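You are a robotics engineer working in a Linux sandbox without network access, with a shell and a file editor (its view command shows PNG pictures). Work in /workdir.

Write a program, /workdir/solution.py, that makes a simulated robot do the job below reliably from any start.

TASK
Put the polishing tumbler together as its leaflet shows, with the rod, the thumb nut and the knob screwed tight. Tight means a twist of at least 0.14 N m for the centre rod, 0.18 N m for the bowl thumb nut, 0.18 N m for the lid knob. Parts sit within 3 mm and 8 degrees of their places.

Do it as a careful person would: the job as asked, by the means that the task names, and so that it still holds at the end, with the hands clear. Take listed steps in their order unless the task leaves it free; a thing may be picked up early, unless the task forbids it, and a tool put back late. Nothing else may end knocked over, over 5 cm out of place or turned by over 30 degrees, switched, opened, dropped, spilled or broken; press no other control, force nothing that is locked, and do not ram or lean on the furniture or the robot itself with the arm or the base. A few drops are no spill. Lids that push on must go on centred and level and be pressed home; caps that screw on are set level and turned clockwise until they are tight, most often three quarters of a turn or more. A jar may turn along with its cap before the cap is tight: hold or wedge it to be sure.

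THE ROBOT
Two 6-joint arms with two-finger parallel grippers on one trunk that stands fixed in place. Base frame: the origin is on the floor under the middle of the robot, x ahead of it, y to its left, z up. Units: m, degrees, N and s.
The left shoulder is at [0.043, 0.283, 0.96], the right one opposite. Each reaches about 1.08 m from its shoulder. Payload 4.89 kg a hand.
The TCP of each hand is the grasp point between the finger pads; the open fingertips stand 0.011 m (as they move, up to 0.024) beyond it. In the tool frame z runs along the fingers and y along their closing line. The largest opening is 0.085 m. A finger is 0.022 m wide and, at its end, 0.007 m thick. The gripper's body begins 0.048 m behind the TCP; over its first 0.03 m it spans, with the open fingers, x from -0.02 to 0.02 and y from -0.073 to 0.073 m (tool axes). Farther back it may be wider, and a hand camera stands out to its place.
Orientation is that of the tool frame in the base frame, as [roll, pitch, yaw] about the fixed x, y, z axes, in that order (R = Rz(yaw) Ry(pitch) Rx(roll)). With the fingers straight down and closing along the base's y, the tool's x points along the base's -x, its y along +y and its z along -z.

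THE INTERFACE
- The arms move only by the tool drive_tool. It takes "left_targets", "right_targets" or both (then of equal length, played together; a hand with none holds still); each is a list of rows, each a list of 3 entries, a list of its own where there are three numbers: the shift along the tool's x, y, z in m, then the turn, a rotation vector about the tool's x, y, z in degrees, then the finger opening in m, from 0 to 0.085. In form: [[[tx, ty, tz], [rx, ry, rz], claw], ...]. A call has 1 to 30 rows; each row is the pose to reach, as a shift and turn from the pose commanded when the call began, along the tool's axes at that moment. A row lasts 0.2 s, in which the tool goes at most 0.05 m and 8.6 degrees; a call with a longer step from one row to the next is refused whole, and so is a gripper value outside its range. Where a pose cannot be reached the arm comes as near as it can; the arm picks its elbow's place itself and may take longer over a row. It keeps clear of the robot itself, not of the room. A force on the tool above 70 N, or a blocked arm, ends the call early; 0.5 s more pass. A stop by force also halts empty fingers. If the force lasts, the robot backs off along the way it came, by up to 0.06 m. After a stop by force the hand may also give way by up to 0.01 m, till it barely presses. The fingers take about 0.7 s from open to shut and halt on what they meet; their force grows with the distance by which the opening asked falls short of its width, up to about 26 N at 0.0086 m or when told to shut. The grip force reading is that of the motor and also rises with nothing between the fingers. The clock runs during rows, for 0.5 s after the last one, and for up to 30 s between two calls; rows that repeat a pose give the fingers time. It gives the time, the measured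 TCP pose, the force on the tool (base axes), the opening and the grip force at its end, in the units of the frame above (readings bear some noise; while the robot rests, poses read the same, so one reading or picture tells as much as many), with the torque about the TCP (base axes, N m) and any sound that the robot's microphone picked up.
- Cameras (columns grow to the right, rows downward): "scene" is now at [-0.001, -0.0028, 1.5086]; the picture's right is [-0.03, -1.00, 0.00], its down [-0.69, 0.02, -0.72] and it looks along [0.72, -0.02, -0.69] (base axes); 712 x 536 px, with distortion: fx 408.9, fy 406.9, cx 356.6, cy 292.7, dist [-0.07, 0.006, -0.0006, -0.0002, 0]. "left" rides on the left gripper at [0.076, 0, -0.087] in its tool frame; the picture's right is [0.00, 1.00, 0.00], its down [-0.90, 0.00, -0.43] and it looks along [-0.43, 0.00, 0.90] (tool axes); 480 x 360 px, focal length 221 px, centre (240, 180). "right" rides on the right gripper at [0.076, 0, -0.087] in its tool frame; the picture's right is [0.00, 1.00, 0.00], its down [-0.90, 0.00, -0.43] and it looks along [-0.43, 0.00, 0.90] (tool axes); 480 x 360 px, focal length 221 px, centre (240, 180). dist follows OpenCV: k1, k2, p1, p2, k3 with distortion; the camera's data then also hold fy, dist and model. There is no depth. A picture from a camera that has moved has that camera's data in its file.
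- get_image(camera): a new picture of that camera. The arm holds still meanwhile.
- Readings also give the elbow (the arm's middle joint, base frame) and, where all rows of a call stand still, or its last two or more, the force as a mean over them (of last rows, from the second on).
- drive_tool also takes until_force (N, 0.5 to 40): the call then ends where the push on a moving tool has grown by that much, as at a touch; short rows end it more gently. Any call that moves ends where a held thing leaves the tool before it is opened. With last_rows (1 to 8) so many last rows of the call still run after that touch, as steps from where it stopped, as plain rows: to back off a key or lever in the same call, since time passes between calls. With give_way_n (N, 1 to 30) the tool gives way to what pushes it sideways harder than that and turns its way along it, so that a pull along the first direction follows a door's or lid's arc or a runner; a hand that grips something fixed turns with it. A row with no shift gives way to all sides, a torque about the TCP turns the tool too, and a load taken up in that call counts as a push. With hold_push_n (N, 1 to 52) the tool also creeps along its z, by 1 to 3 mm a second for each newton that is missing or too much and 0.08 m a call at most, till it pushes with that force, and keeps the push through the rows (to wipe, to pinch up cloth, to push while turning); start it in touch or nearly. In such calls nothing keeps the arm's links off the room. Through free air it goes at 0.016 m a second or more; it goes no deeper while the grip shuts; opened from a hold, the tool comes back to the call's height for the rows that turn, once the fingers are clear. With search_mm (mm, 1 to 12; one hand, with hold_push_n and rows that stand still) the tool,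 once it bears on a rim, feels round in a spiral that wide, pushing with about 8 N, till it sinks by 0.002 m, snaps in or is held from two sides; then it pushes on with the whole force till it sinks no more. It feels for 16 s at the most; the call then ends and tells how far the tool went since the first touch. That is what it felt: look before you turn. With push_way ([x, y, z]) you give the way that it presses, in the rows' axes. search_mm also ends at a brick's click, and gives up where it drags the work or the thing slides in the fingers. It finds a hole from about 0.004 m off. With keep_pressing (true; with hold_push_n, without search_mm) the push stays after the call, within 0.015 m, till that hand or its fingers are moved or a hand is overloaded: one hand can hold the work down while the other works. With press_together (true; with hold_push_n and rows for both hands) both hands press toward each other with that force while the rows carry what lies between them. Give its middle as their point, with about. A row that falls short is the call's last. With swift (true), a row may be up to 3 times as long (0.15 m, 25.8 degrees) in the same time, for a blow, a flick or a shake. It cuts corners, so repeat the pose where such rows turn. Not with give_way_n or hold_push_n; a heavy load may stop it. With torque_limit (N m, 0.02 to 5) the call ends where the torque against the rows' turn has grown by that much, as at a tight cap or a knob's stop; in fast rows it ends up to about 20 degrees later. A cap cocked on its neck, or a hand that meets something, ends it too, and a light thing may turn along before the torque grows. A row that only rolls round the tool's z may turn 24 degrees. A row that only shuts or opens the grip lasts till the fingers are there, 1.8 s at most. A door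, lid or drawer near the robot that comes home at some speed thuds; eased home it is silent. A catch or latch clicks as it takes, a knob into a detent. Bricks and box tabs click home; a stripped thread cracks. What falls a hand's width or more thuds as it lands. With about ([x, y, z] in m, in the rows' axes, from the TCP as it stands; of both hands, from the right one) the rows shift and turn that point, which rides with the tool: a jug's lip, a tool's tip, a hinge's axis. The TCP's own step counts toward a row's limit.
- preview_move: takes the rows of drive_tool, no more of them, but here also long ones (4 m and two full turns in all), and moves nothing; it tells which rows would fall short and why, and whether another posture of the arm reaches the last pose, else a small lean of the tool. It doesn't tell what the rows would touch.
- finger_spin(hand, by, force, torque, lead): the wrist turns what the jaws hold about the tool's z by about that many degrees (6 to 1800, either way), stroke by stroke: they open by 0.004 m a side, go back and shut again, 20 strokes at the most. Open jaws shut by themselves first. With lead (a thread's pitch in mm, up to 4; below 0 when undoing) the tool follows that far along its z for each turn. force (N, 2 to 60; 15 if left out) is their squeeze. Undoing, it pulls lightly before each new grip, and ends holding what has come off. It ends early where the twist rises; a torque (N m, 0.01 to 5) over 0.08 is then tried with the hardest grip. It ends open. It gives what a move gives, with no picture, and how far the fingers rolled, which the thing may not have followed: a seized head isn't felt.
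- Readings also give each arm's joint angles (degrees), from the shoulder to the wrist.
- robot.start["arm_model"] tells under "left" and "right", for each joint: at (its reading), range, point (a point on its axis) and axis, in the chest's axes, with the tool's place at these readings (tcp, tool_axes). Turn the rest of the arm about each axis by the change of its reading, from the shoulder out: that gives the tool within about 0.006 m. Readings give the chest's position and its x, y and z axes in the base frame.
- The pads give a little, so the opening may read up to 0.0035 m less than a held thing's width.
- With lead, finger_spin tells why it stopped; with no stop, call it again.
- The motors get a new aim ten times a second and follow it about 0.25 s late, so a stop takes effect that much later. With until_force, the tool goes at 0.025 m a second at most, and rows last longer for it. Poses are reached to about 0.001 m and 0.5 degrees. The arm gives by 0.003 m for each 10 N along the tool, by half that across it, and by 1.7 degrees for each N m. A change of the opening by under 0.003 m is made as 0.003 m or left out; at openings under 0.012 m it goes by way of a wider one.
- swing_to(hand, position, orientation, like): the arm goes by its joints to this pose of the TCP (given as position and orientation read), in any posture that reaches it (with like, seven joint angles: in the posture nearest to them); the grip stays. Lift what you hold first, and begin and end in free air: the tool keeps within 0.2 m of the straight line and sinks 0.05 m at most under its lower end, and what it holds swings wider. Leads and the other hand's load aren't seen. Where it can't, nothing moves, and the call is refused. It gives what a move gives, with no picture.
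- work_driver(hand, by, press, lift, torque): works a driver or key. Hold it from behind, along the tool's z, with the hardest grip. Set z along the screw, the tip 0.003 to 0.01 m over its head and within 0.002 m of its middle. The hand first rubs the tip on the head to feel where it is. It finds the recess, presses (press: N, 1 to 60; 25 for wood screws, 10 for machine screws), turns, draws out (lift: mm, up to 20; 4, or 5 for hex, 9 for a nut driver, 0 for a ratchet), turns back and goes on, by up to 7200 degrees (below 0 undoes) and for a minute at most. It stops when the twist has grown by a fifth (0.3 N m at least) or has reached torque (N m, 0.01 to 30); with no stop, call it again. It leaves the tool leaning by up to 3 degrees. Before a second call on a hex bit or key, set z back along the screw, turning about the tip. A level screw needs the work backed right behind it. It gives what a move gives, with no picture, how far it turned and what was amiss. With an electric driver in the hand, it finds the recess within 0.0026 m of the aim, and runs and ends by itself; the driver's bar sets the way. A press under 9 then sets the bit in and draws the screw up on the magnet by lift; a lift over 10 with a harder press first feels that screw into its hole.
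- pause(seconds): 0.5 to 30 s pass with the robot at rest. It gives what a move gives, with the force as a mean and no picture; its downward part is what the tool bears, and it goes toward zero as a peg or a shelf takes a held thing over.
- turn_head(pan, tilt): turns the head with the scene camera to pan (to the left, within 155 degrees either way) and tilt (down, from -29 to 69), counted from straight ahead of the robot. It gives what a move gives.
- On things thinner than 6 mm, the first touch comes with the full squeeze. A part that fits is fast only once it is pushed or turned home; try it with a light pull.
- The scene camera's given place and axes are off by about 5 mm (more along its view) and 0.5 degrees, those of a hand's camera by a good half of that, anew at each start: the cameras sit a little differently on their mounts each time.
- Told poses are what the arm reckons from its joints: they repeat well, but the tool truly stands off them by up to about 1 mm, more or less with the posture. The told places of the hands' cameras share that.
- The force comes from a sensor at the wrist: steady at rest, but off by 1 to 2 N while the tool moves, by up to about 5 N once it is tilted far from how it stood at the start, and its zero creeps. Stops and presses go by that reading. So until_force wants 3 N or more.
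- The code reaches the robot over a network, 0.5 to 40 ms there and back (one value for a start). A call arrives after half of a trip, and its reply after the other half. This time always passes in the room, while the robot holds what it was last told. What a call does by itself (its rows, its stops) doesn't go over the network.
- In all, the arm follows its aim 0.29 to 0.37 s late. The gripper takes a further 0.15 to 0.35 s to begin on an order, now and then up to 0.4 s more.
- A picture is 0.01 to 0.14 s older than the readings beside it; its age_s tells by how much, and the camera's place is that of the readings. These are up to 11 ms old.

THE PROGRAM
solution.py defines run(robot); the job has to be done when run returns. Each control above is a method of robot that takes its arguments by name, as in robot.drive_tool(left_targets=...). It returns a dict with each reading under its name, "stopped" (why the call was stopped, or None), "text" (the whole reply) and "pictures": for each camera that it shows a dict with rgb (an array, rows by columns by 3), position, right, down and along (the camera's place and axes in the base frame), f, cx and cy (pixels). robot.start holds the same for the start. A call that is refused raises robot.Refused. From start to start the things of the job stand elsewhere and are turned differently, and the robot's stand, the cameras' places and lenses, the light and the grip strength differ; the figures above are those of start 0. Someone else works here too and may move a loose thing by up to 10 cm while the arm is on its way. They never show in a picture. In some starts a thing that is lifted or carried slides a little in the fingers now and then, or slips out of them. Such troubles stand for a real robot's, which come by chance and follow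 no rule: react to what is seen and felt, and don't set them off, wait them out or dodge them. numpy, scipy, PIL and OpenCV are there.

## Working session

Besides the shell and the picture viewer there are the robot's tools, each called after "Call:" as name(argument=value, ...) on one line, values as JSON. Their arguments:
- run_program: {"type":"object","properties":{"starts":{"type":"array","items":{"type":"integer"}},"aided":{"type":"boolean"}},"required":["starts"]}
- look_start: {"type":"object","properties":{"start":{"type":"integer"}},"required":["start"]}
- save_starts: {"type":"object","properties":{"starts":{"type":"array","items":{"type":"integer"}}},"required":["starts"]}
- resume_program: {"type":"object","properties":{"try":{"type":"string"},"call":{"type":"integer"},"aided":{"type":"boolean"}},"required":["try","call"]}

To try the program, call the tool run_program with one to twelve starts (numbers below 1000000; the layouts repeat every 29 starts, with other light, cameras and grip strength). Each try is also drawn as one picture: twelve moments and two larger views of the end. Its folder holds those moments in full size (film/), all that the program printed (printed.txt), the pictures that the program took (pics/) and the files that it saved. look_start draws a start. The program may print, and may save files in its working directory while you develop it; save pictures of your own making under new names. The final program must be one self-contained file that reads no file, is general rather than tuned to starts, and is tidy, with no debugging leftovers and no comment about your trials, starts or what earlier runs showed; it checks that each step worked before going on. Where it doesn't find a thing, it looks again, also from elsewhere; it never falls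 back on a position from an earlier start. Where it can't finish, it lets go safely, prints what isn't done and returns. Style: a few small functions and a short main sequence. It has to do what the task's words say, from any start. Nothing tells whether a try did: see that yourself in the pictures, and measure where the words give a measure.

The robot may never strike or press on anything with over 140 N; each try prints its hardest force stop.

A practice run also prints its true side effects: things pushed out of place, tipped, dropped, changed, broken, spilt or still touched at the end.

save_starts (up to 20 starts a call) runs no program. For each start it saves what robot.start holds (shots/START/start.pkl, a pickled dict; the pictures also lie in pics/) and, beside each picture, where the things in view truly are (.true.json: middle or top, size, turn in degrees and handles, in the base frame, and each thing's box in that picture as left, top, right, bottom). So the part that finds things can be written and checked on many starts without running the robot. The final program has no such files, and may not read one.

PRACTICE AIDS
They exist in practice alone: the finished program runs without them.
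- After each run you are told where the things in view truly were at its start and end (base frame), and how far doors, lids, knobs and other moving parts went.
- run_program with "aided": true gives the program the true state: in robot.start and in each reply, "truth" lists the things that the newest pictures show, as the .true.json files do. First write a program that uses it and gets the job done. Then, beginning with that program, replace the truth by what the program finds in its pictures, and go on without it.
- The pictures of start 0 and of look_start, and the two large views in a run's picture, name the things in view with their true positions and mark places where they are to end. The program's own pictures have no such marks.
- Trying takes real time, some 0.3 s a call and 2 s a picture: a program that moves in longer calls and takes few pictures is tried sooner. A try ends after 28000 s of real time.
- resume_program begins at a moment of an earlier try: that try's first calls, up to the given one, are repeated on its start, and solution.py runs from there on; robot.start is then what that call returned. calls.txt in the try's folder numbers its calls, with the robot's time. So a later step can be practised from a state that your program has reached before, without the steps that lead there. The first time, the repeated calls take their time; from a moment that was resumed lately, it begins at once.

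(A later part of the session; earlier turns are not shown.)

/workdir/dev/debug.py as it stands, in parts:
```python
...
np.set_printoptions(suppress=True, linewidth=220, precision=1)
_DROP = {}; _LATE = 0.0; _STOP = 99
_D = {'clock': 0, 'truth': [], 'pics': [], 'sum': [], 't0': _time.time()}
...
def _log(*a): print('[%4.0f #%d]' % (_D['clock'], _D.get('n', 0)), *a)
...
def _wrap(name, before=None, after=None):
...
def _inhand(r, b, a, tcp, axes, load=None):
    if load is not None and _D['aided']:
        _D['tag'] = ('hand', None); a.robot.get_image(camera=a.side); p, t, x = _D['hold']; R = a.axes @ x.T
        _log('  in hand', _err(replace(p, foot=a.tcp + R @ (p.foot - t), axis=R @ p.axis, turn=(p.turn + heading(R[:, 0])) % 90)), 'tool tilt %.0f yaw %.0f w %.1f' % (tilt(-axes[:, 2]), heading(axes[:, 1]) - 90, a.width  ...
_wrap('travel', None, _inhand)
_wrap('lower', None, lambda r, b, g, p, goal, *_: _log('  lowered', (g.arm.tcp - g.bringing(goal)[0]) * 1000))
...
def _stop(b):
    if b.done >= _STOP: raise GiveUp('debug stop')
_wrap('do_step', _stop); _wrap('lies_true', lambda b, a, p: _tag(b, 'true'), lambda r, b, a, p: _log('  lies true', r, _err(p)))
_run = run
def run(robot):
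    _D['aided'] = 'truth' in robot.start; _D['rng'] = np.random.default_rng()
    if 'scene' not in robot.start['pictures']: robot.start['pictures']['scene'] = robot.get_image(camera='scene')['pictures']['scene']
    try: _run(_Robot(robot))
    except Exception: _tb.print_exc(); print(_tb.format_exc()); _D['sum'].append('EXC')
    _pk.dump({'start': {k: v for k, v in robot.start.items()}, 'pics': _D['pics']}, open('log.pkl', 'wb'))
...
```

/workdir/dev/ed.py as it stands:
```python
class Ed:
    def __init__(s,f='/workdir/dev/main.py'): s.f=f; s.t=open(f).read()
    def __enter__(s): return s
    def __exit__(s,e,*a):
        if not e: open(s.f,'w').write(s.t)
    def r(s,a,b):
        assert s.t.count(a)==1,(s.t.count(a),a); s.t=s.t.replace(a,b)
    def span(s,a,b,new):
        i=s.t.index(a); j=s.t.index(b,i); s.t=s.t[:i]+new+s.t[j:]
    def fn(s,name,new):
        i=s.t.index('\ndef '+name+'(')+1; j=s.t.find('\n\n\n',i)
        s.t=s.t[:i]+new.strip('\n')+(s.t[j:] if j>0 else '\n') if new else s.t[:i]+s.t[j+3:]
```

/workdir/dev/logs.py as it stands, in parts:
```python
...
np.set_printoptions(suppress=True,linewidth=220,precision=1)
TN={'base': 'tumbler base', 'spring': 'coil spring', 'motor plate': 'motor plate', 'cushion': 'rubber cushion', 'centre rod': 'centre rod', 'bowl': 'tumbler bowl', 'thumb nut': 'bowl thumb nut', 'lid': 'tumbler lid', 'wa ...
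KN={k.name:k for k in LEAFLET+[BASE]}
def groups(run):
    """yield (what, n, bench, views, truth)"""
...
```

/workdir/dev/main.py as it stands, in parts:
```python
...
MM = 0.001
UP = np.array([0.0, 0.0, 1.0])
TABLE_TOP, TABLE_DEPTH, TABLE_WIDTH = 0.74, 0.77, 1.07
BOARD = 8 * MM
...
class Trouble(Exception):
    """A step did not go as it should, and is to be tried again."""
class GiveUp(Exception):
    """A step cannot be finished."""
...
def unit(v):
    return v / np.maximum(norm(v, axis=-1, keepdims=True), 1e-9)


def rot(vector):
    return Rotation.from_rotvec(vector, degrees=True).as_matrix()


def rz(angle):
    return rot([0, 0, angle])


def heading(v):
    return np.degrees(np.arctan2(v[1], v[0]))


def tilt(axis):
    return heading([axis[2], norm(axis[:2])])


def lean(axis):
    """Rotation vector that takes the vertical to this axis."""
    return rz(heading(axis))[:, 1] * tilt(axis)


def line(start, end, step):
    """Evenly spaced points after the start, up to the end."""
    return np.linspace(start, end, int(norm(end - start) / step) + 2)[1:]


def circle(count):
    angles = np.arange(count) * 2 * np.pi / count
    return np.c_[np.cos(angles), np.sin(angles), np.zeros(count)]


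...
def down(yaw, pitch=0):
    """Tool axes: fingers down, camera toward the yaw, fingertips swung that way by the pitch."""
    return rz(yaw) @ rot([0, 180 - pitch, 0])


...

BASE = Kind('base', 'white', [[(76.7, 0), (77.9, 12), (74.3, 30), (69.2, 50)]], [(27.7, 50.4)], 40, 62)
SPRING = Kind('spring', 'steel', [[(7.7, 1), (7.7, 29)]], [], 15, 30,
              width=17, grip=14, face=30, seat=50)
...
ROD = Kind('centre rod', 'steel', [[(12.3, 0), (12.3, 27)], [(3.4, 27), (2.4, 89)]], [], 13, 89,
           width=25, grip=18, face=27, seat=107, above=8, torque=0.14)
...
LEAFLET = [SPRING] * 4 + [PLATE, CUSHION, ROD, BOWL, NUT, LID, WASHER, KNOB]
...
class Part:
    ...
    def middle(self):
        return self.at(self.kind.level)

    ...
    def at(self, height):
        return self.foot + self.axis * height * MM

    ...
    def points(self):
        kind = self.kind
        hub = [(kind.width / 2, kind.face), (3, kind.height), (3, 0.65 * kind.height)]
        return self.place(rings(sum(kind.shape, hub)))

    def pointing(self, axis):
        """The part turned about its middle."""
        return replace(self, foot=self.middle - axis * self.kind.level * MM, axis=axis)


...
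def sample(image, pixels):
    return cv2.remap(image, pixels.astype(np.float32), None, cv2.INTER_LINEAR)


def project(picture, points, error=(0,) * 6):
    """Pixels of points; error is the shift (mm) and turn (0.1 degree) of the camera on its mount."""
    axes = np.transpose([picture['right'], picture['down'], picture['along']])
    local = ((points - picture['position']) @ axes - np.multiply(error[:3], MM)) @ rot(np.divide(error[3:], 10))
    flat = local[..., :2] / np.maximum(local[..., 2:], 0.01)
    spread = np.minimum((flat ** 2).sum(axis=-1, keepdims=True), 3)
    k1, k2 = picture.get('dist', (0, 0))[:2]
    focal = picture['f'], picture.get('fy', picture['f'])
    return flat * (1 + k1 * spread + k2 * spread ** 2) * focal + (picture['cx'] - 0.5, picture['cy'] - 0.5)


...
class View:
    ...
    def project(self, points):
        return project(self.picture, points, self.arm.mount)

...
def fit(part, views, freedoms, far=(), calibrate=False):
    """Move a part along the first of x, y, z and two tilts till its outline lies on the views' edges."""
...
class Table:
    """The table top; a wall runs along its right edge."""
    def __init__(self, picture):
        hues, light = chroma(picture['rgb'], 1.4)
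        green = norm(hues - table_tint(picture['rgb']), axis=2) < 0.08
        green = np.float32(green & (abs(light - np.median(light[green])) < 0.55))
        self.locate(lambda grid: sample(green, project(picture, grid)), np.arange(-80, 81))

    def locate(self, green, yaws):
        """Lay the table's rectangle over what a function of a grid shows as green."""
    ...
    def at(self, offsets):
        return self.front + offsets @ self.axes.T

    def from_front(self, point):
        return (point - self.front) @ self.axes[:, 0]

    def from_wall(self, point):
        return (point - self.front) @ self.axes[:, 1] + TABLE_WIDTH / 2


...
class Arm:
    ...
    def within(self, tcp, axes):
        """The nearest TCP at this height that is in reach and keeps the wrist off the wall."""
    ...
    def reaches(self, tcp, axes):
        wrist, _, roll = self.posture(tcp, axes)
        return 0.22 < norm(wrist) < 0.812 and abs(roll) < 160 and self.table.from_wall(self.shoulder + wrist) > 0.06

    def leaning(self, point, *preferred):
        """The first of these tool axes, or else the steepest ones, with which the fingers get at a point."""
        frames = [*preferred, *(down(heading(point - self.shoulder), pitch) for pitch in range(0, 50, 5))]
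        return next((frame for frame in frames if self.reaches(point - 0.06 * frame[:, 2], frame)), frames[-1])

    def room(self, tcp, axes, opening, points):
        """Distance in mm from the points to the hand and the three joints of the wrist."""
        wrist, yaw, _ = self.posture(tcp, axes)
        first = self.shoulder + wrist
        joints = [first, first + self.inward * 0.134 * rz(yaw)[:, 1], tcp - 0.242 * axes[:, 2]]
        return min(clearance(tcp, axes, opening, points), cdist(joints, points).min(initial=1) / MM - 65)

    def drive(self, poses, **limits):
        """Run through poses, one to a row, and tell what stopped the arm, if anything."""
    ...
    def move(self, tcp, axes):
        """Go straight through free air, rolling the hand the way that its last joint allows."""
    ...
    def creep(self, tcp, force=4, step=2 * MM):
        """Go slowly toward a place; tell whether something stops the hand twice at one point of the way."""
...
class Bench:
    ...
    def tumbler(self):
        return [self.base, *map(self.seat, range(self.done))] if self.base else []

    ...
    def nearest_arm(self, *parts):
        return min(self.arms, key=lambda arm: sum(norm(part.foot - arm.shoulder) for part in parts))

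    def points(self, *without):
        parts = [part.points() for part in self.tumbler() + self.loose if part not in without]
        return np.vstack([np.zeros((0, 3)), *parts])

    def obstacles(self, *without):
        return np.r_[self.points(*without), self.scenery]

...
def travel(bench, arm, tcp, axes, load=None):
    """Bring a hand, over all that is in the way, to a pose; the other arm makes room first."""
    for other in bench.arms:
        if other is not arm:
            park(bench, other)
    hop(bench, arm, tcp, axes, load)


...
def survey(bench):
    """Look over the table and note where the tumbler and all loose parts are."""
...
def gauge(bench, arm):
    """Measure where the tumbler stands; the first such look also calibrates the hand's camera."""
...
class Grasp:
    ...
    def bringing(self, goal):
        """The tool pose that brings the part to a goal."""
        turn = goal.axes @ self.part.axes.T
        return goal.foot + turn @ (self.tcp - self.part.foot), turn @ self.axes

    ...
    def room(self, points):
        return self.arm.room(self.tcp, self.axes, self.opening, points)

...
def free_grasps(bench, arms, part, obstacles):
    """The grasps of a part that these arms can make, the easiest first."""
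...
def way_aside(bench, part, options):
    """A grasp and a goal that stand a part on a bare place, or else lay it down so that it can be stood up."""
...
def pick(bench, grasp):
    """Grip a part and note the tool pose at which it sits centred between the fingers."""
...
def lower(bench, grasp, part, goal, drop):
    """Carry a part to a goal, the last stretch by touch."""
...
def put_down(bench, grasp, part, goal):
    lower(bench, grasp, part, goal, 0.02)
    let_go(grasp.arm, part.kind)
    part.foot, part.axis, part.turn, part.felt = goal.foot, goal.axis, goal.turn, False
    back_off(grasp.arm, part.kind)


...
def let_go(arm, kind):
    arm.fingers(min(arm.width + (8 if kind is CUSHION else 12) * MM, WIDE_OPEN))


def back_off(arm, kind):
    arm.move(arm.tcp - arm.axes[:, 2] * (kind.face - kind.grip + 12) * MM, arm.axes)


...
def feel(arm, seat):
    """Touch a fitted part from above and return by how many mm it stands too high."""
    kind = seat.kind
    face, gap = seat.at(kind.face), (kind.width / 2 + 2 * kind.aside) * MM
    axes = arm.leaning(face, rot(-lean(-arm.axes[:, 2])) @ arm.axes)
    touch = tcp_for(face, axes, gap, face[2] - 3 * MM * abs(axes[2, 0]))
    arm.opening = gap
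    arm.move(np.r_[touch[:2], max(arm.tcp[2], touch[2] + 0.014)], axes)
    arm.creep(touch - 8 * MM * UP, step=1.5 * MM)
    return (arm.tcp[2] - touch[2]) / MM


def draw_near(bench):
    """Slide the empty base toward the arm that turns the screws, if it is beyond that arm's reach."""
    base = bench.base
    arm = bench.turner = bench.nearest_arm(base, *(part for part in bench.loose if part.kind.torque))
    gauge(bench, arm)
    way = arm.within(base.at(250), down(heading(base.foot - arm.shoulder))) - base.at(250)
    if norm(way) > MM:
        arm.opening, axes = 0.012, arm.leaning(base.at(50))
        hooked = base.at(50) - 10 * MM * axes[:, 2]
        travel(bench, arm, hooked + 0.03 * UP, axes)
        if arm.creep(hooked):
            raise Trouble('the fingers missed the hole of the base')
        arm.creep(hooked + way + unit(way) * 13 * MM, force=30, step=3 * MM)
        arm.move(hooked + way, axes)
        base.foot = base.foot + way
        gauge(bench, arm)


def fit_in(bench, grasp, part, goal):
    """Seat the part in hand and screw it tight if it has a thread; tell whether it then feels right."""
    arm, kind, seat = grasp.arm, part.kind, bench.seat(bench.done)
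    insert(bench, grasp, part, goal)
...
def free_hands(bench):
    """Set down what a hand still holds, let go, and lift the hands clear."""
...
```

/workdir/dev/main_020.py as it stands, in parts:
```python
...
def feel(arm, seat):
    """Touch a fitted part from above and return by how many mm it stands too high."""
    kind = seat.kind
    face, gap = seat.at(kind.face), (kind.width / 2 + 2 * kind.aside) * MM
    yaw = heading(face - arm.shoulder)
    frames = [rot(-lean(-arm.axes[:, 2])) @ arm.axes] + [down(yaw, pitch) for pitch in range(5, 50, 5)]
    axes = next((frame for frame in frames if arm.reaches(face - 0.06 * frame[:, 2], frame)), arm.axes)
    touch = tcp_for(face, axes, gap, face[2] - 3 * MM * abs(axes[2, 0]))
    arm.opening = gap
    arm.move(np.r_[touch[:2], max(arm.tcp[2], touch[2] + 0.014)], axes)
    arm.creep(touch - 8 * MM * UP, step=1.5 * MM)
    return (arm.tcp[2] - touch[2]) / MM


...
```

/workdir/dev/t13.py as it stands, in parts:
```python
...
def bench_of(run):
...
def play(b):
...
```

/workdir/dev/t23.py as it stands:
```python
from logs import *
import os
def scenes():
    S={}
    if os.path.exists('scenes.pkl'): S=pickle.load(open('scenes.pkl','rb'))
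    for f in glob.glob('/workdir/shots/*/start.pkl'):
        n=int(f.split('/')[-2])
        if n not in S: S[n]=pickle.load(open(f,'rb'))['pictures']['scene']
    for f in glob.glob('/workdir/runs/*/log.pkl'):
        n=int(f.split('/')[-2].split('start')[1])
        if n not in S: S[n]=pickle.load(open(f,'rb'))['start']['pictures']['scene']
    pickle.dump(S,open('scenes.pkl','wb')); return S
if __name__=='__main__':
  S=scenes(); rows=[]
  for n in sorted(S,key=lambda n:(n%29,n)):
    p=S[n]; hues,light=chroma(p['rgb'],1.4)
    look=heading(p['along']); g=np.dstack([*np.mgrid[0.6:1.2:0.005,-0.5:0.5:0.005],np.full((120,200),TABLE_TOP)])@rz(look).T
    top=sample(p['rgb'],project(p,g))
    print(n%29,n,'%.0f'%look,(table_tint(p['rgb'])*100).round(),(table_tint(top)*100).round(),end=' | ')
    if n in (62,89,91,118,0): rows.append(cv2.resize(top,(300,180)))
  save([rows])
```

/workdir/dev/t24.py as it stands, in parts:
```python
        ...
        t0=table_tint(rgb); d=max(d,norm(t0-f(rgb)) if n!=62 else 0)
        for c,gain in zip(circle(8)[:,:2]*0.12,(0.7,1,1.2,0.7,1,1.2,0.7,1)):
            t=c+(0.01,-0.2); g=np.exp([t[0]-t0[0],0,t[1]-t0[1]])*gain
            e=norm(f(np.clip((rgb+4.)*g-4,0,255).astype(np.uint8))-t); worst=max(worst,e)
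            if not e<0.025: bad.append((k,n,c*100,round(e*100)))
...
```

View /workdir/pics/m.png

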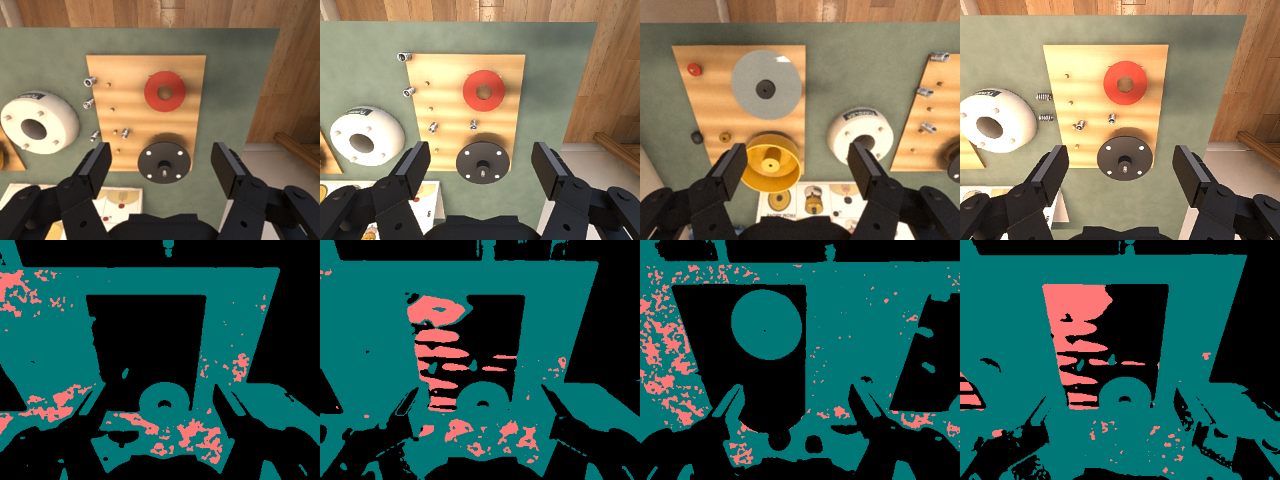

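```bash
cd /workdir/dev && cat > e.py <<'E'
from ed import Ed
with Ed() as e:
    e.r("& (light > np.log(45))]","& (light > np.log(45)) & (rgb.max(axis=2) < 235)]")
E
python e.py; sed -i "s/(0.7,1,1.2,0.7,1,1.2,0.7,1)/(0.8,1,1.1,0.8,1,1.1,0.8,1)/; s/e=norm(f(np.clip((rgb+4.)\*g-4,0,255)/e=norm(f(np.clip((rgb+4.)*g-4+200*(rgb>240),0,255)/" t24.py; OMP_NUM_THREADS=1 timeout 550 python t24.py
cat > t26.py <<'E'
from t23 import *
S=scenes()
for n in sorted(S,key=lambda n:(n%29,n)):
    t=Table(S[n]); print(n%29,n,t.yaw,(t.front[:2]*100).round().astype(int),end=' | ',flush=True)
E
OMP_NUM_THREADS=1 timeout 550 python t26.py
```

```text
[('s', 62, array([ -6.2, -18.3], dtype=float32), array([  7.8, -12.5], dtype=float32))]
new 58 0 0.013 0.000 []
new 75 0 0.011 0.000 []
[ -7.3 -24.8] [  6.8 -14. ] [2.9 2.1]
91.101585 186.65666
0 0 0 [66 -4] | 0 29 0 [68 -4] | 0 58 1 [69 -3] | 1 1 0 [62 -9] | 1 59 0 [62 -9] | 2 2 -45 [ 41 -39] | 2 31 -45 [ 43 -39] | 2 60 -46 [ 39 -40] | 2 89 -45 [ 41 -40] | 2 118 -44 [ 42 -41] | 2 147 -46 [ 41 -40] | 2 176 -45 [ 41 -39] | 2 205 -44 [ 41 -40] | 2 234 -44 [ 40 -41] | 2 263 -45 [ 41 -39] | 2 292 -45 [ 41 -39] | 2 321 -45 [ 43 -39] | 3 3 1 [63 -3] | 3 32 0 [62 -4] | 3 61 0 [62 -6] | 4 4 -44 [ 46 -36] | 4 33 -45 [ 45 -38] | 4 62 -45 [ 45 -35] | 4 91 -45 [ 46 -36] | 4 120 -45 [ 45 -36] | 4 149 -45 [ 44 -36] | 4 178 -45 [ 46 -36] | 4 207 -45 [ 43 -36] | 4 236 -45 [ 43 -36] | 4 265 -45 [ 43 -39] | 4 294 -45 [ 43 -37] | 4 323 -46 [ 46 -36] | 4 352 -44 [ 44 -36] | 5 5 0 [62 -4] | 5 34 0 [62 -3] | 5 63 0 [60 -5] | 6 6 1 [58 -6] | 6 64 0 [56 -4] | 7 7 0 [64 -6] | 7 65 0 [62 -3] | 8 8 0 [ 57 -10] | 8 37 1 [57 -9] | 9 9 0 [56 -7] | 10 10 0 [57 -4] | 10 39 0 [56 -5] | 11 11 -1 [62 -5] | 11 40 0 [62 -4] | 11 69 0 [62 -4] | 12 12 0 [ 56 -10] | 12 41 0 [57 -9]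 | 13 13 0 [ 62 -12] | 13 42 0 [62 -9] | 13 71 0 [62 -8] | 14 14 0 [62 -5] | 14 43 0 [62 -5] | 14 72 1 [62 -5] | 15 15 0 [64 -5] | 15 73 0 [60 -4] | 
```

```bash
cd /workdir/dev && cat > t27.py <<'E'
from logs import *
for run in sys.argv[1:]:
    out=[]
    for what,name,n,load,T in groups(run):
        if what in('hand','felt'):
            b,V=load()
            if b.done>3: break
            t=[t for t in T if t['name']=='tumbler base']
            v=V[0]
            if norm((v.picture['position']-b.base.foot)[:2])>0.16: continue
            v.clear[208:]=0; s=fit(b.base,[v],2)
            wrong=[fit(replace(b.base,foot=b.base.foot+d),[v],2) for d in circle(4)*0.03]
            out.append('%s %.2f/%.1f(%.0f)[%.2f]'%(what[0],s.score,norm(s.foot-b.base.foot)*1000,norm((t[0]['centre']-b.base.foot)[:2])*1000 if t else -1,max(w.score for w in wrong)))
        elif what.startswith('inspect'): load()
    print(run[4:],' '.join(out),flush=True)
E
OMP_NUM_THREADS=1 timeout 550 python t27.py 024_start59 024_start63 024_start60 024_start58 024_start65 024_start72; cd ..; for s in 63 60; do grep -B14 "TROUBLE.*go home" runs/024_start$s/printed.txt | cut -c1-260; done; grep -B5 -A12 "TROUBLE no hand" runs/024_start58/printed.txt | grep -v "survey \(bowl\|motor\|lid\|cushion\|washer\|thumb\|knob\)"| cut -c1-200
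```

```text
start59 h 0.14/3.8(81)[0.21] f 0.12/2.6(81)[0.23] h 0.18/0.7(81)[0.22] h 0.91/0.2(1)[0.28] f 0.89/0.2(1)[0.33] h 0.89/0.0(1)[0.32] f 0.84/0.2(1)[0.84] h 0.85/0.2(1)[0.29] f 0.86/0.1(1)[0.38]
start63 h 0.89/0.4(1)[0.89] f 0.90/0.2(1)[0.91] h 0.85/0.6(1)[0.84] h 0.91/0.2(1)[0.28] f 0.93/0.1(1)[0.93] f 0.96/0.5(1)[0.96] h 0.93/0.5(1)[0.21] f 0.89/0.3(1)[0.24]
start60 h 0.90/0.4(1)[0.41] f 0.90/0.2(1)[0.91] h 0.92/0.3(1)[0.32] f 0.92/0.4(1)[0.33] h 0.85/0.0(1)[0.33] f 0.87/0.3(1)[0.33] h 0.92/0.5(1)[0.92] f 0.91/0.3(1)[0.91]
start58 h 0.92/0.2(0)[0.92] f 0.94/0.2(0)[0.18] h 0.89/0.3(0)[0.28] f 0.87/0.3(0)[0.26] f 0.91/0.5(0)[0.91] f 0.58/4.2(0)[0.42]
start65 h 0.95/0.2(0)[0.95] f 0.93/0.3(0)[0.93] h 0.95/0.3(0)[0.95] f 0.93/0.5(0)[0.93] h 0.81/0.3(0)[0.81] f 0.89/0.4(0)[0.89] h 0.85/0.4(0)[0.33] f 0.84/0.1(0)[0.85]
start72 h 0.94/0.5(0)[0.18] f 0.93/0.4(0)[0.18] h 0.94/0.6(0)[0.94] f 0.91/0.7(0)[0.91] h 0.85/0.1(0)[0.24] f 0.90/0.4(0)[0.90] f 0.94/0.3(0)[0.94]
[ 162 #76] inspect left spring at [674.8 143.5   7. ] tilt 0 hd 0 turn 0.0 sc 0.70 | ERR [-0.2  0.5 -1. ] tilt 0 turn 24
[ 162 #76]   pick tool tilt 0 roll 2 width 17 open 29 bite 15.0 cost 34
[ 173 #80]   gripped w 18.0 [674.3 143.6  44.7]
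[ 177 #84]   in hand spring at [814.1  14.8  92.2] tilt 0 hd -27 turn 51.3 sc 0.70 | ERR [-0.8 -0.2 13.2] tilt 1 turn 70 tool tilt 0 yaw 36 w 17.7
[ 182 #85]       l drive_tool ['until_force'] [813.5  14.9 101.2] F [-0.1, 0.3, 1.6] w 17.7 stopped in row 18 (left hand): touch
[ 183 #86]       l drive_tool ['until_force'] [813.5  15.  101.2] F [0.1, 0.6, 1.6] w 17.7 stopped in row 3 (left hand): touch
[ 183 #86]   lowered [-0.3 -0.3 13.5]
[ 188 #87]       l drive_tool ['hold_push_n', 'search_mm', 'push_way'] [812.   16.3 100.7] F [0.8, 0.5, 0.3] w 16.3 the left tool went since the first touch: [-0.0015, 0.0012, -0.0008] | stopped in row 5 (left hand): it sank and bears again, or is held from tw
[ 190 #88]       l drive_tool ['until_force'] [812.   16.  100.6] F [0.7, -0.3, 0.4] w 16.3 stopped in row 3 (left hand): touch
[ 191 #89]       l drive_tool ['until_force'] [812.1  16.  100.5] F [0.8, 0.2, 0.8] w 16.3 stopped in row 3 (left hand): touch
[ 198 #93]   in hand spring at [778.8 442.9  19.9] tilt 0 hd 87 turn 29.9 sc 0.70 | ERR [-0.2 -0.  11.9] tilt 2 turn 37 tool tilt 0 yaw 15 w 16.3
[ 200 #94]       l drive_tool ['until_force'] [778.6 443.   50.3] F [-0.4, 0.2, 1.5] w 16.3 stopped in row 6 (left hand): touch
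[ 201 #95]       l drive_tool ['until_force'] [778.5 443.   50.2] F [-0.4, 0.2, 1.1] w 16.3 stopped in row 3 (left hand): touch
[ 201 #95]   lowered [ 0.  -0.1 12.5]
[ 203 #97] TROUBLE the spring did not go home
[ 836 #301] inspect right thumb nut at [ 307.9 -822.5    8. ] tilt 0 hd 0 turn 0.0 sc 0.79 | ERR [-0.1 -0.5  0. ] tilt 0 turn 50
[ 836 #301]   pick tool tilt 0 roll 0 width 28 open 40 bite 11.0 cost 27
[ 848 #305]   gripped w 27.5 [ 307.9 -822.3   34.1]
[ 855 #309]   in hand thumb nut at [ 549.7 -530.8  208. ] tilt 0 hd 43 turn 54.7 sc 0.79 | ERR [ 0.7  0.3 -0. ] tilt 0 turn 15 tool tilt 0 yaw -21 w 27.5
[ 857 #310]       r drive_tool ['until_force'] [ 549.5 -530.7  222.3] F [-0.5, -0.2, 0.5] w 27.5 stopped in row 9 (right hand): touch
[ 858 #311]       r drive_tool ['until_force'] [ 549.6 -530.7  222.3] F [-0.4, -0.2, 0.9] w 27.5 stopped in row 3 (right hand): touch
[ 858 #311]   lowered [ 0.  -0.3 48.2]
[ 866 #312]       r drive_tool ['hold_push_n', 'search_mm', 'push_way'] [ 550.6 -529.8  179.3] F [-0.1, -0.7, 1.1] w 27.5 the right tool went since the first touch: [0.001, 0.0008, -0.043] | stopped in row 5 (right hand): it sank and bears again, or is held fr
[ 868 #313]       r drive_tool ['until_force'] [ 550.6 -529.8  179.3] F [-0.2, -0.5, 1.3] w 27.5 stopped in row 3 (right hand): touch
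[ 869 #314]       r drive_tool ['until_force'] [ 550.6 -529.8  179.3] F [-0.3, -0.7, 1.3] w 27.5 stopped in row 3 (right hand): touch
[ 875 #318]   in hand thumb nut at [ 306.2 -822.7   27.9] tilt 0 hd 29 turn 0.1 sc 0.79 | ERR [ 0.3 -0.6 -0.1] tilt 0 turn 50 tool tilt 0 yaw -75 w 27.5
[ 878 #319]       r drive_tool ['until_force'] [ 307.8 -822.3   34.3] F [-0.6, 0.1, 0.9] w 27.5 stopped in row 13 (right hand): touch
[ 879 #320]       r drive_tool ['until_force'] [ 307.8 -822.3   34.3] F [-0.5, -0.3, 0.3] w 27.5 stopped in row 3 (right hand): touch
[ 879 #320]   lowered [-0.1 -0.   0.2]
[ 882 #322] TROUBLE the thumb nut did not go home
[ 558 #255] gauge right motor plate at [852.6 -37.4  30. ] tilt 0 hd 0 turn -33.5 sc 0.00 | ERR [-0.4 -0.4  0.5] tilt 0 turn 56 mount [ 1.  -0.4  2.  -4.1  2.1  0.7]
[ 572 #261] inspect right bowl at [ 932.4 -273.9    8. ] tilt 0 hd 0 turn 0.0 sc 0.74 | ERR [-0.6  0.1  0. ] tilt 0 turn 47
[ 590 #267] inspect right bowl at [ 932.1 -273.7    8. ] tilt 0 hd 0 turn 0.0 sc 0.75 | ERR [-0.9  0.3  0. ] tilt 0 turn 47
[ 608 #273] inspect right centre rod at [1090.8 -324.7   12.5] tilt 90 hd -126 turn 0.0 sc 0.59 | ERR [0.8 0.1 0.5] tilt 90 turn 10
[ 625 #279] inspect right centre rod at [1090.4 -324.8   12.5] tilt 90 hd -126 turn 0.0 sc 0.60 | ERR [0.2 0.2 0.5] tilt 90 turn 10
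[ 625 #279] TROUBLE no hand gets at the centre rod
centre rod: no hand gets at the centre rod
[ 657 #298]   survey base at [853.1 -36.9   0. ] tilt 0 hd 0 turn -33.5 sc 0.00
[ 657 #298]   survey centre rod at [1106.2 -137.3   12.5] tilt 90 hd 81 turn 0.0 sc 0.28
[ 687 #304] gauge right motor plate at [852.9 -37.2  30. ] tilt 0 hd 0 turn -33.5 sc 0.00 | ERR [-0.1 -0.2  0.5] tilt 0 turn 56 mount [ 1.  -0.4  2.  -4.1  2.1  0.7]
[ 703 #312] TROUBLE the centre rod is not where it was
centre rod: the centre rod is not where it was
[ 736 #331]   survey base at [853.2 -37.3   0. ] tilt 0 hd 0 turn -33.5 sc 0.00
```

```bash
cd /workdir && grep -h -A1 "#2[45]\] gauge" runs/024*/printed.txt | grep drive_tool | cut -c1-150; cd dev && cat > e.py <<'E'
from ed import Ed
with Ed() as e:
    e.r("np.arange(-80, 81))","round(heading(picture['along'])) + np.arange(-50, 51))")
    e.r("""        self.locate(lambda grid: sample(green, project(picture, grid)), round(heading(picture['along'])) + np.arange(-50, 51))""",
"""        yaws = round(heading(picture['along'])) + np.arange(-50, 51)
        self.locate(lambda grid: sample(green, project(picture, grid)), yaws)""")
    e.r("[(27.7, 50.4)], 40, 62)","[(27.7, 50.4)], 40, 62,\n            width=46, grip=38, face=50, aside=48.5)")
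    e.fn('draw_near','''
def draw_near(bench):
    """Slide the tumbler toward the arm that turns the screws, if it is beyond that arm's reach."""
    base = bench.base
    arm = bench.turner = bench.nearest_arm(base, *(part for part in bench.loose if part.kind.torque))
    gauge(bench, arm)
    way = arm.within(base.at(250), down(heading(base.foot - arm.shoulder))) - base.at(250)
    if norm(way) < 3 * MM:
        return
    crown = bench.crown()
    handles = free_grasps(bench, [arm], crown, np.vstack([bench.scenery, *(part.points() for part in bench.loose)]))
    if not handles:
        raise Trouble('no hand gets at the tumbler')
    pick(bench, min(handles, key=lambda grasp: grasp.cost + norm(grasp.tcp - arm.shoulder) / MM))
    arm.creep(arm.tcp + way + 3 * MM * unit(way), force=30, step=3 * MM)
    arm.move(arm.tcp - 2 * MM * unit(way), arm.axes)
    let_go(arm, crown.kind)
    back_off(arm, crown.kind)
    base.foot = base.foot + way
    gauge(bench, arm)
''')
    e.span("    def leaning(self","    def room(self, tcp","")
    e.r("    axes = arm.leaning(face, rot(-lean(-arm.axes[:, 2])) @ arm.axes)\n","""    yaw = heading(face - arm.shoulder)
    frames = [rot(-lean(-arm.axes[:, 2])) @ arm.axes] + [down(yaw, pitch) for pitch in range(5, 50, 5)]
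    axes = next((frame for frame in frames if arm.reaches(face - 0.06 * frame[:, 2], frame)), arm.axes)
""")
    e.fn('insert','''
def skirt(bench, grasp, part, goal):
    """Carry a spring round the base to its post: no finger could fetch it out of the base's hole."""
    arm, centre, (tcp, axes) = grasp.arm, bench.base.foot, grasp.bringing(goal)
    post = heading(goal.foot - centre)
    swing = (heading(part.foot - centre) - post + 180) % 360 - 180
    for angle in np.sign(swing) * np.arange(30, abs(swing) - 30, 60)[::-1]:
        place = arm.within(centre + rz(post + angle) @ (0.1, 0, 0.15) + (tcp - goal.foot) * (1, 1, 0), axes)
        if arm.reaches(place - MM * unit(place - arm.shoulder), axes) and arm.room(place, axes, 0.02, bench.scenery) > 20:
            travel(bench, arm, place, axes, part)


def on_post(arm):
    """Tell by a light push sideways whether the spring in hand stands on a post."""
    start = arm.tcp
    held = arm.drive([(point, arm.axes) for point in line(start, start + 5 * MM * arm.axes[:, 1], 0.3 * MM)],
                     until_force=3)
    arm.move(start, arm.axes)
    return bool(held)


def insert(bench, grasp, part, goal):
    """Bring a part down on its post, stud or rod, feeling for the hole; put it aside if it won't go home."""
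    arm, kind, home = grasp.arm, part.kind, grasp.bringing(goal)[0][2]
    top = max(fitted.at(fitted.kind.height)[2] for fitted in bench.tumbler())
    if kind is SPRING:
        skirt(bench, grasp, part, goal)
    lower(bench, grasp, part, goal, top - TABLE_TOP + (12 - kind.seat - kind.above) * MM)
    for _ in range(2):
        if arm.tcp[2] > home + 2.5 * MM:
            arm.drive([(arm.tcp, arm.axes)] * 5, hold_push_n=6, search_mm=5, push_way=(-UP @ arm.axes).tolist())
            arm.creep(np.r_[arm.tcp[:2], home - 6 * MM])
    if abs(arm.tcp[2] - home) > 4.5 * MM or (kind is SPRING and not on_post(arm)):
        bench.failed.append(grasp)
        _, place = way_aside(bench, part, [grasp] * (kind in (SPRING, ROD))) or (grasp, grasp.part)
        put_down(bench, grasp, part, place)
        raise Trouble(f'the {kind.name} did not go home')
''')
    e.r("""        place = arm.within(centre + rz(post + angle) @ (0.1, 0, 0.15) + (tcp - goal.foot) * (1, 1, 0), axes)
        if arm.reaches(place - MM * unit(place - arm.shoulder), axes) and arm.room(place, axes, 0.02, bench.scenery) > 20:
""","""        place = arm.within(centre + rz(post + angle) @ (0.1, 0, 0.15) + (tcp - goal.foot) * (1, 1, 0), axes)
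        if arm.room(place, axes, grasp.width, bench.scenery) > 20:
""")
with Ed('/workdir/dev/debug.py') as e:
    e.r("_wrap('travel', None, _inhand)","""def _inhand2(r, b, a, tcp, axes, load=None):
    if not _D.get('skirt'): _inhand(r, b, a, tcp, axes, load)
_wrap('travel', None, _inhand2); _wrap('skirt', lambda *a: _D.update(skirt=1), lambda *a: _D.update(skirt=0))
_wrap('on_post', None, lambda r, a: _log('  on post', r))""")
    e.r("    if b.done >= _STOP: raise GiveUp('debug stop')\n","""    if b.done >= _STOP: raise GiveUp('debug stop')
    if b.done in _DRAG:
        a = b.turner; w = a.within; d = 0.015 * unit((a.shoulder - b.base.foot) * (1, 1, 0))
        a.within = lambda tcp, axes: tcp + d if abs(tcp[2] - 0.99) < 1e-6 and norm(tcp - b.base.at(250)) < 1e-6 else w(tcp, axes)
        try: draw_near(b)
        except Trouble: free_hands(b); survey(b)
        del a.within
""")
    e.r("_STOP = 99","_STOP = 99; _DRAG = (2, 4, 5, 6, 7, 8, 9, 10, 11)")
E
python e.py; cat > t28.py <<'E'
# Monte-Carlo: a part moved by up to 10 cm; can the planner get it to its seat?   t28.py kinds n runs...
from t13 import *
rng=np.random.default_rng(1); tot={}
for run in sys.argv[3:]:
    b0=bench_of(run); L0=b0.loose
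    for i,k in list(enumerate(LEAFLET))[3:]:
        if not any(w in k.name for w in sys.argv[1].split(',')): continue
        for trial in range(int(sys.argv[2])):
            b=b0; b.done=i; b.vain=[]; b.failed=[]
            b.loose=[replace(p) for p in L0 if p.kind in LEAFLET[max(i,4):]]+[replace(rng.choice([p for p in L0 if p.kind is SPRING]))]*(i==3)
            p=[p for p in b.loose if p.kind is k][0]; obs=b.obstacles(p)
            for _ in range(200):
                d=rz(rng.uniform(0,360))[:,0]*rng.uniform(0.04,0.1); q=p
                if k is ROD or (k is SPRING and rng.random()<0.6): q=p.pointing(rz(rng.uniform(0,360))[:,0])
                q=replace(q,foot=q.foot+d); on=cdist([q.middle[:2]],b.boards[:,:2]).min()<0.008
                q.foot=q.foot+(TABLE_TOP+on*BOARD-q.bottom)*UP
                inside=any(norm((q.middle-o.foot)[:2])<o.kind.shape[0][-1][0]*MM for o in b.loose+[b.base] if o is not p)
                if cdist(q.points()[:,:2],obs[:,:2]).min()>0.003 and not inside and b.table.from_front(q.points()).min()>0: break
            p.foot,p.axis=q.foot,q.axis; o=play(b); bad='NONE' in o or o.count('[')>=5
            t=tot.setdefault(k.name,[0,0]); t[0]+=bad; t[1]+=1
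            if bad: print(run[4:],k.name,(q.middle*1000).astype(int),'hd %.0f tilt %.0f wall %.0f reach %.0f near %.0f'%(heading(q.axis),tilt(q.axis),b.table.from_wall(q.middle)*1000,1000*min(norm((q.middle-a.shoulder)[:2]) for a in b.arms),1000*cdist(q.points(),obs).min()),o[-60:],flush=True)
print(tot)
E
cd ..; cat dev/main.py dev/debug.py > solution.py; cd dev
(OMP_NUM_THREADS=1 timeout 3000 python t28.py spring,plate,cushion,rod,bowl,nut,lid,washer,knob 4 024_start58 024_start59 024_start60 024_start61 020_start33 024_start63 > mc1.txt 2>&1 &) ; (OMP_NUM_THREADS=1 timeout 3000 python t28.py spring,plate,cushion,rod,bowl,nut,lid,washer,knob 4 024_start64 024_start65 024_start69 024_start71 024_start72 024_start73 > mc2.txt 2>&1 &); sleep 60; cat mc1.txt mc2.txt
```

```text
[  64 #29]       r drive_tool ['until_force'] [838.5 -43.1  63.4] F [11.9, 4.8, 3.9] w 11.6 
[  65 #29]       r drive_tool ['until_force'] [832.8 -27.4  62.7] F [11.5, 4.4, 2.0] w 11.6 
[  64 #29]       r drive_tool ['until_force'] [829.7 -22.5  62.7] F [12.3, 4.1, 2.2] w 11.8 
[  65 #29]       r drive_tool ['until_force'] [855.6 -78.9  61.9] F [11.4, 2.7, 1.0] w 11.6 
start58 centre rod [1013 -349  760] hd 22 tilt 90 wall 226 reach 957 near 25  NONE 10s
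```

Call:
run_program(starts=[62,65,100], aided=true)

```text
start 62: the program ran to its end; ended at 1865 s after 676 calls; force stops 0; side effects: none; picture: runs/026_start62/film.png
truly, at the start (base frame, m): tumbler base middle [0.595, -0.492, 0.771], turned -146.0 degrees; coil spring middle [0.625, -0.295, 0.763], turned -86.0 degrees; coil spring middle [0.655, -0.361, 0.763], turned 164.0 degrees; coil spring middle [0.681, -0.335, 0.763], turned 70.0 degrees; coil spring middle [0.798, -0.443, 0.763], turned -133.0 degrees; motor plate middle [0.887, -0.355, 0.792], turned -133.0 degrees; rubber cushion middle [0.763, -0.239, 0.762], turned -133.0 degrees; tumbler bowl middle [0.514, -0.706, 0.783], turned -133.0 degrees; tumbler lid middle [0.382, -0.584, 0.76], turned -133.0 degrees; lid washer middle [0.254, -0.663, 0.758], turned -133.0 degrees; centre rod middle [0.565, -0.884, 0.753], turned 147.0 degrees; bowl thumb nut middle [0.405, -0.802, 0.755], turned 133.0 degrees; lid knob middle [0.324, -0.767, 0.757], turned -55.0 degrees; bowl board middle [0.414, -0.681, 0.754], turned -133.0 degrees
truly, at the end (base frame, m): tumbler base middle [0.551, -0.488, 0.771], turned -147.0 degrees; coil spring middle [0.539, -0.539, 0.805], turned -97.0 degrees; coil spring middle [0.563, -0.437, 0.805], turned 104.0 degrees; coil spring middle [0.5, -0.477, 0.805], turned 26.0 degrees; coil spring middle [0.602, -0.5, 0.805], turned 179.0 degrees; motor plate middle [0.551, -0.488, 0.814], turned -147.0 degrees; rubber cushion middle [0.55, -0.488, 0.827], turned -161.0 degrees; tumbler bowl middle [0.551, -0.488, 0.864], turned -111.0 degrees; tumbler lid middle [0.55, -0.488, 0.905], turned -63.0 degrees; lid washer middle [0.551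, -0.488, 0.92], turned -82.0 degrees; lid knob middle [0.551, -0.488, 0.932], turned -119.0 degrees; bowl board middle [0.414, -0.681, 0.754], turned -133.0 degrees
                                                                                                                                                                                                                                                                                                                                                                                                                                                                                                                                                                                                                                                                                                                                                                                                                                                                                                                                                                                                                                                                                                                                                                                                                                                                                                                                                                                                                                                                                                                                                                                                                                                                                                                                                                                                                                                                                                                                                                                                                                                                                                                                                                                                                                                                                                                          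                                                                                                                                                                     
SUM t=1865 real=2986 s-0x2 s0x2 p0 c0 r-1 T7:fingers met some b0 n-0 T9:did not go home l-0 w-0 k-0

start 65: the program ran to its end; ended at 2222 s after 886 calls; force stops 0; side effects: none; picture: runs/026_start65/film.png
truly, at the start (base frame, m): tumbler base middle [0.871, -0.008, 0.771], turned -81.0 degrees; coil spring middle [0.753, 0.115, 0.763], turned -157.0 degrees; coil spring middle [0.834, 0.254, 0.763], turned -108.0 degrees; coil spring middle [0.683, 0.12, 0.763], turned 4.0 degrees; coil spring middle [0.841, 0.156, 0.763], turned 165.0 degrees; motor plate middle [0.923, 0.277, 0.792], turned -90.0 degrees; rubber cushion middle [0.753, 0.277, 0.762], turned -90.0 degrees; tumbler bowl middle [0.925, -0.23, 0.783], turned -90.0 degrees; tumbler lid middle [0.745, -0.23, 0.76], turned -90.0 degrees; lid washer middle [0.705, -0.375, 0.758], turned -90.0 degrees; centre rod middle [0.983, -0.351, 0.76], turned 89.0 degrees; bowl thumb nut middle [0.871, -0.349, 0.755], turned 54.0 degrees; lid knob middle [0.873, -0.423, 0.754], turned 70.0 degrees; spring board middle [0.838, 0.237, 0.752], turned -90.0 degrees; bowl board middle [0.835, -0.28, 0.754], turned -90.0 degrees
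truly, at the end (base frame, m): tumbler base middle [0.803, -0.039, 0.771], turned -83.0 degrees; coil spring middle [0.761, -0.008, 0.806], turned -151.0 degrees; motor plate middle [0.801, -0.04, 0.819], turned -81.0 degrees; tumbler bowl middle [0.799, -0.044, 0.868], turned -64.0 degrees; tumbler lid middle [0.798, -0.048, 0.909], turned -59.0 degrees; lid washer middle [0.705, -0.375, 0.758], turned -90.0 degrees; lid knob middle [0.873, -0.423, 0.754], turned 70.0 degrees
                                                                                                                                                                                                                                                                                                                                                                                                                                                                                                                                                                                                                                                                                                                                                                                                                                                                                                                                                                                                                                                                                                                                                                                                                                                                                                                                                                                                                                                                                                                                                                                                                                                                                                                                                                                                                                                                                                                                                                                          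                                                                                                                                                                                                                                                                                                                                           
SUM t=2222 real=3192 s-0 T1:fingers missed s0 s-0x2 p0 c0 r-1 T7:fingers met some b-0 n-0 l5 T9:did not go home T9:tumbler not wher T9:not seenx2 T9:tumbler not wherx3 T9:tumbler not seen T9:not seen T9:tumbler not seen T9:not seenx2 T9:tumbler not wher

start 100: the program ran to its end; ended at 2311 s after 949 calls; force stops 0; side effects: none; picture: runs/026_start100/film.png
truly, at the start (base frame, m): tumbler base middle [0.887, -0.07, 0.771], turned -79.0 degrees; coil spring middle [0.699, 0.082, 0.763], turned -6.0 degrees; coil spring middle [0.925, 0.03, 0.748], turned 4.0 degrees; coil spring middle [0.755, 0.075, 0.763], turned -4.0 degrees; coil spring middle [0.857, 0.063, 0.763], turned 14.0 degrees; motor plate middle [0.915, 0.22, 0.792], turned -90.0 degrees; rubber cushion middle [0.745, 0.22, 0.762], turned -90.0 degrees; tumbler bowl middle [0.911, -0.302, 0.783], turned -85.0 degrees; tumbler lid middle [0.732, -0.318, 0.76], turned -85.0 degrees; lid washer middle [0.705, -0.466, 0.758], turned -85.0 degrees; centre rod middle [1.077, -0.425, 0.749], turned -109.0 degrees; bowl thumb nut middle [0.867, -0.419, 0.755], turned -61.0 degrees; lid knob middle [0.814, -0.456, 0.757], turned 5.0 degrees; spring board middle [0.83, 0.18, 0.752], turned -90.0 degrees
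truly, at the end (base frame, m): tumbler base middle [0.824, -0.094, 0.771], turned -80.0 degrees; coil spring middle [0.793, -0.137, 0.806], turned -65.0 degrees; motor plate middle [0.821, -0.095, 0.819], turned -79.0 degrees; tumbler bowl middle [0.819, -0.097, 0.868], turned -73.0 degrees; tumbler lid middle [0.815, -0.099, 0.909], turned -73.0 degrees; lid washer middle [0.705, -0.466, 0.758], turned -85.0 degrees; centre rod middle [0.816, -0.099, 0.896], turned 70.0 degrees; lid knob middle [0.814, -0.456, 0.757], turned 5.0 degrees
                                                                                                                                                                                                                                                                                                                                                                                                                                                                                                                                                                                                                                                                                                                                                                                                                                                                                                                                                                                                                                                                                                                                                                                                                                                                                                                                                                                                                                                                                                                                                                                                                                                                                                                                                                                                                                                                                                                            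                                                                                                                                                                                                                                                                                                                                                                                                                                                                                                                                                       
SUM t=2311 real=3076 T0:fingers missed s0 s-0x3 p0 c0 r-1 T7:fingers met some b0 n0 l-0 T10:tumbler not wherx15
```

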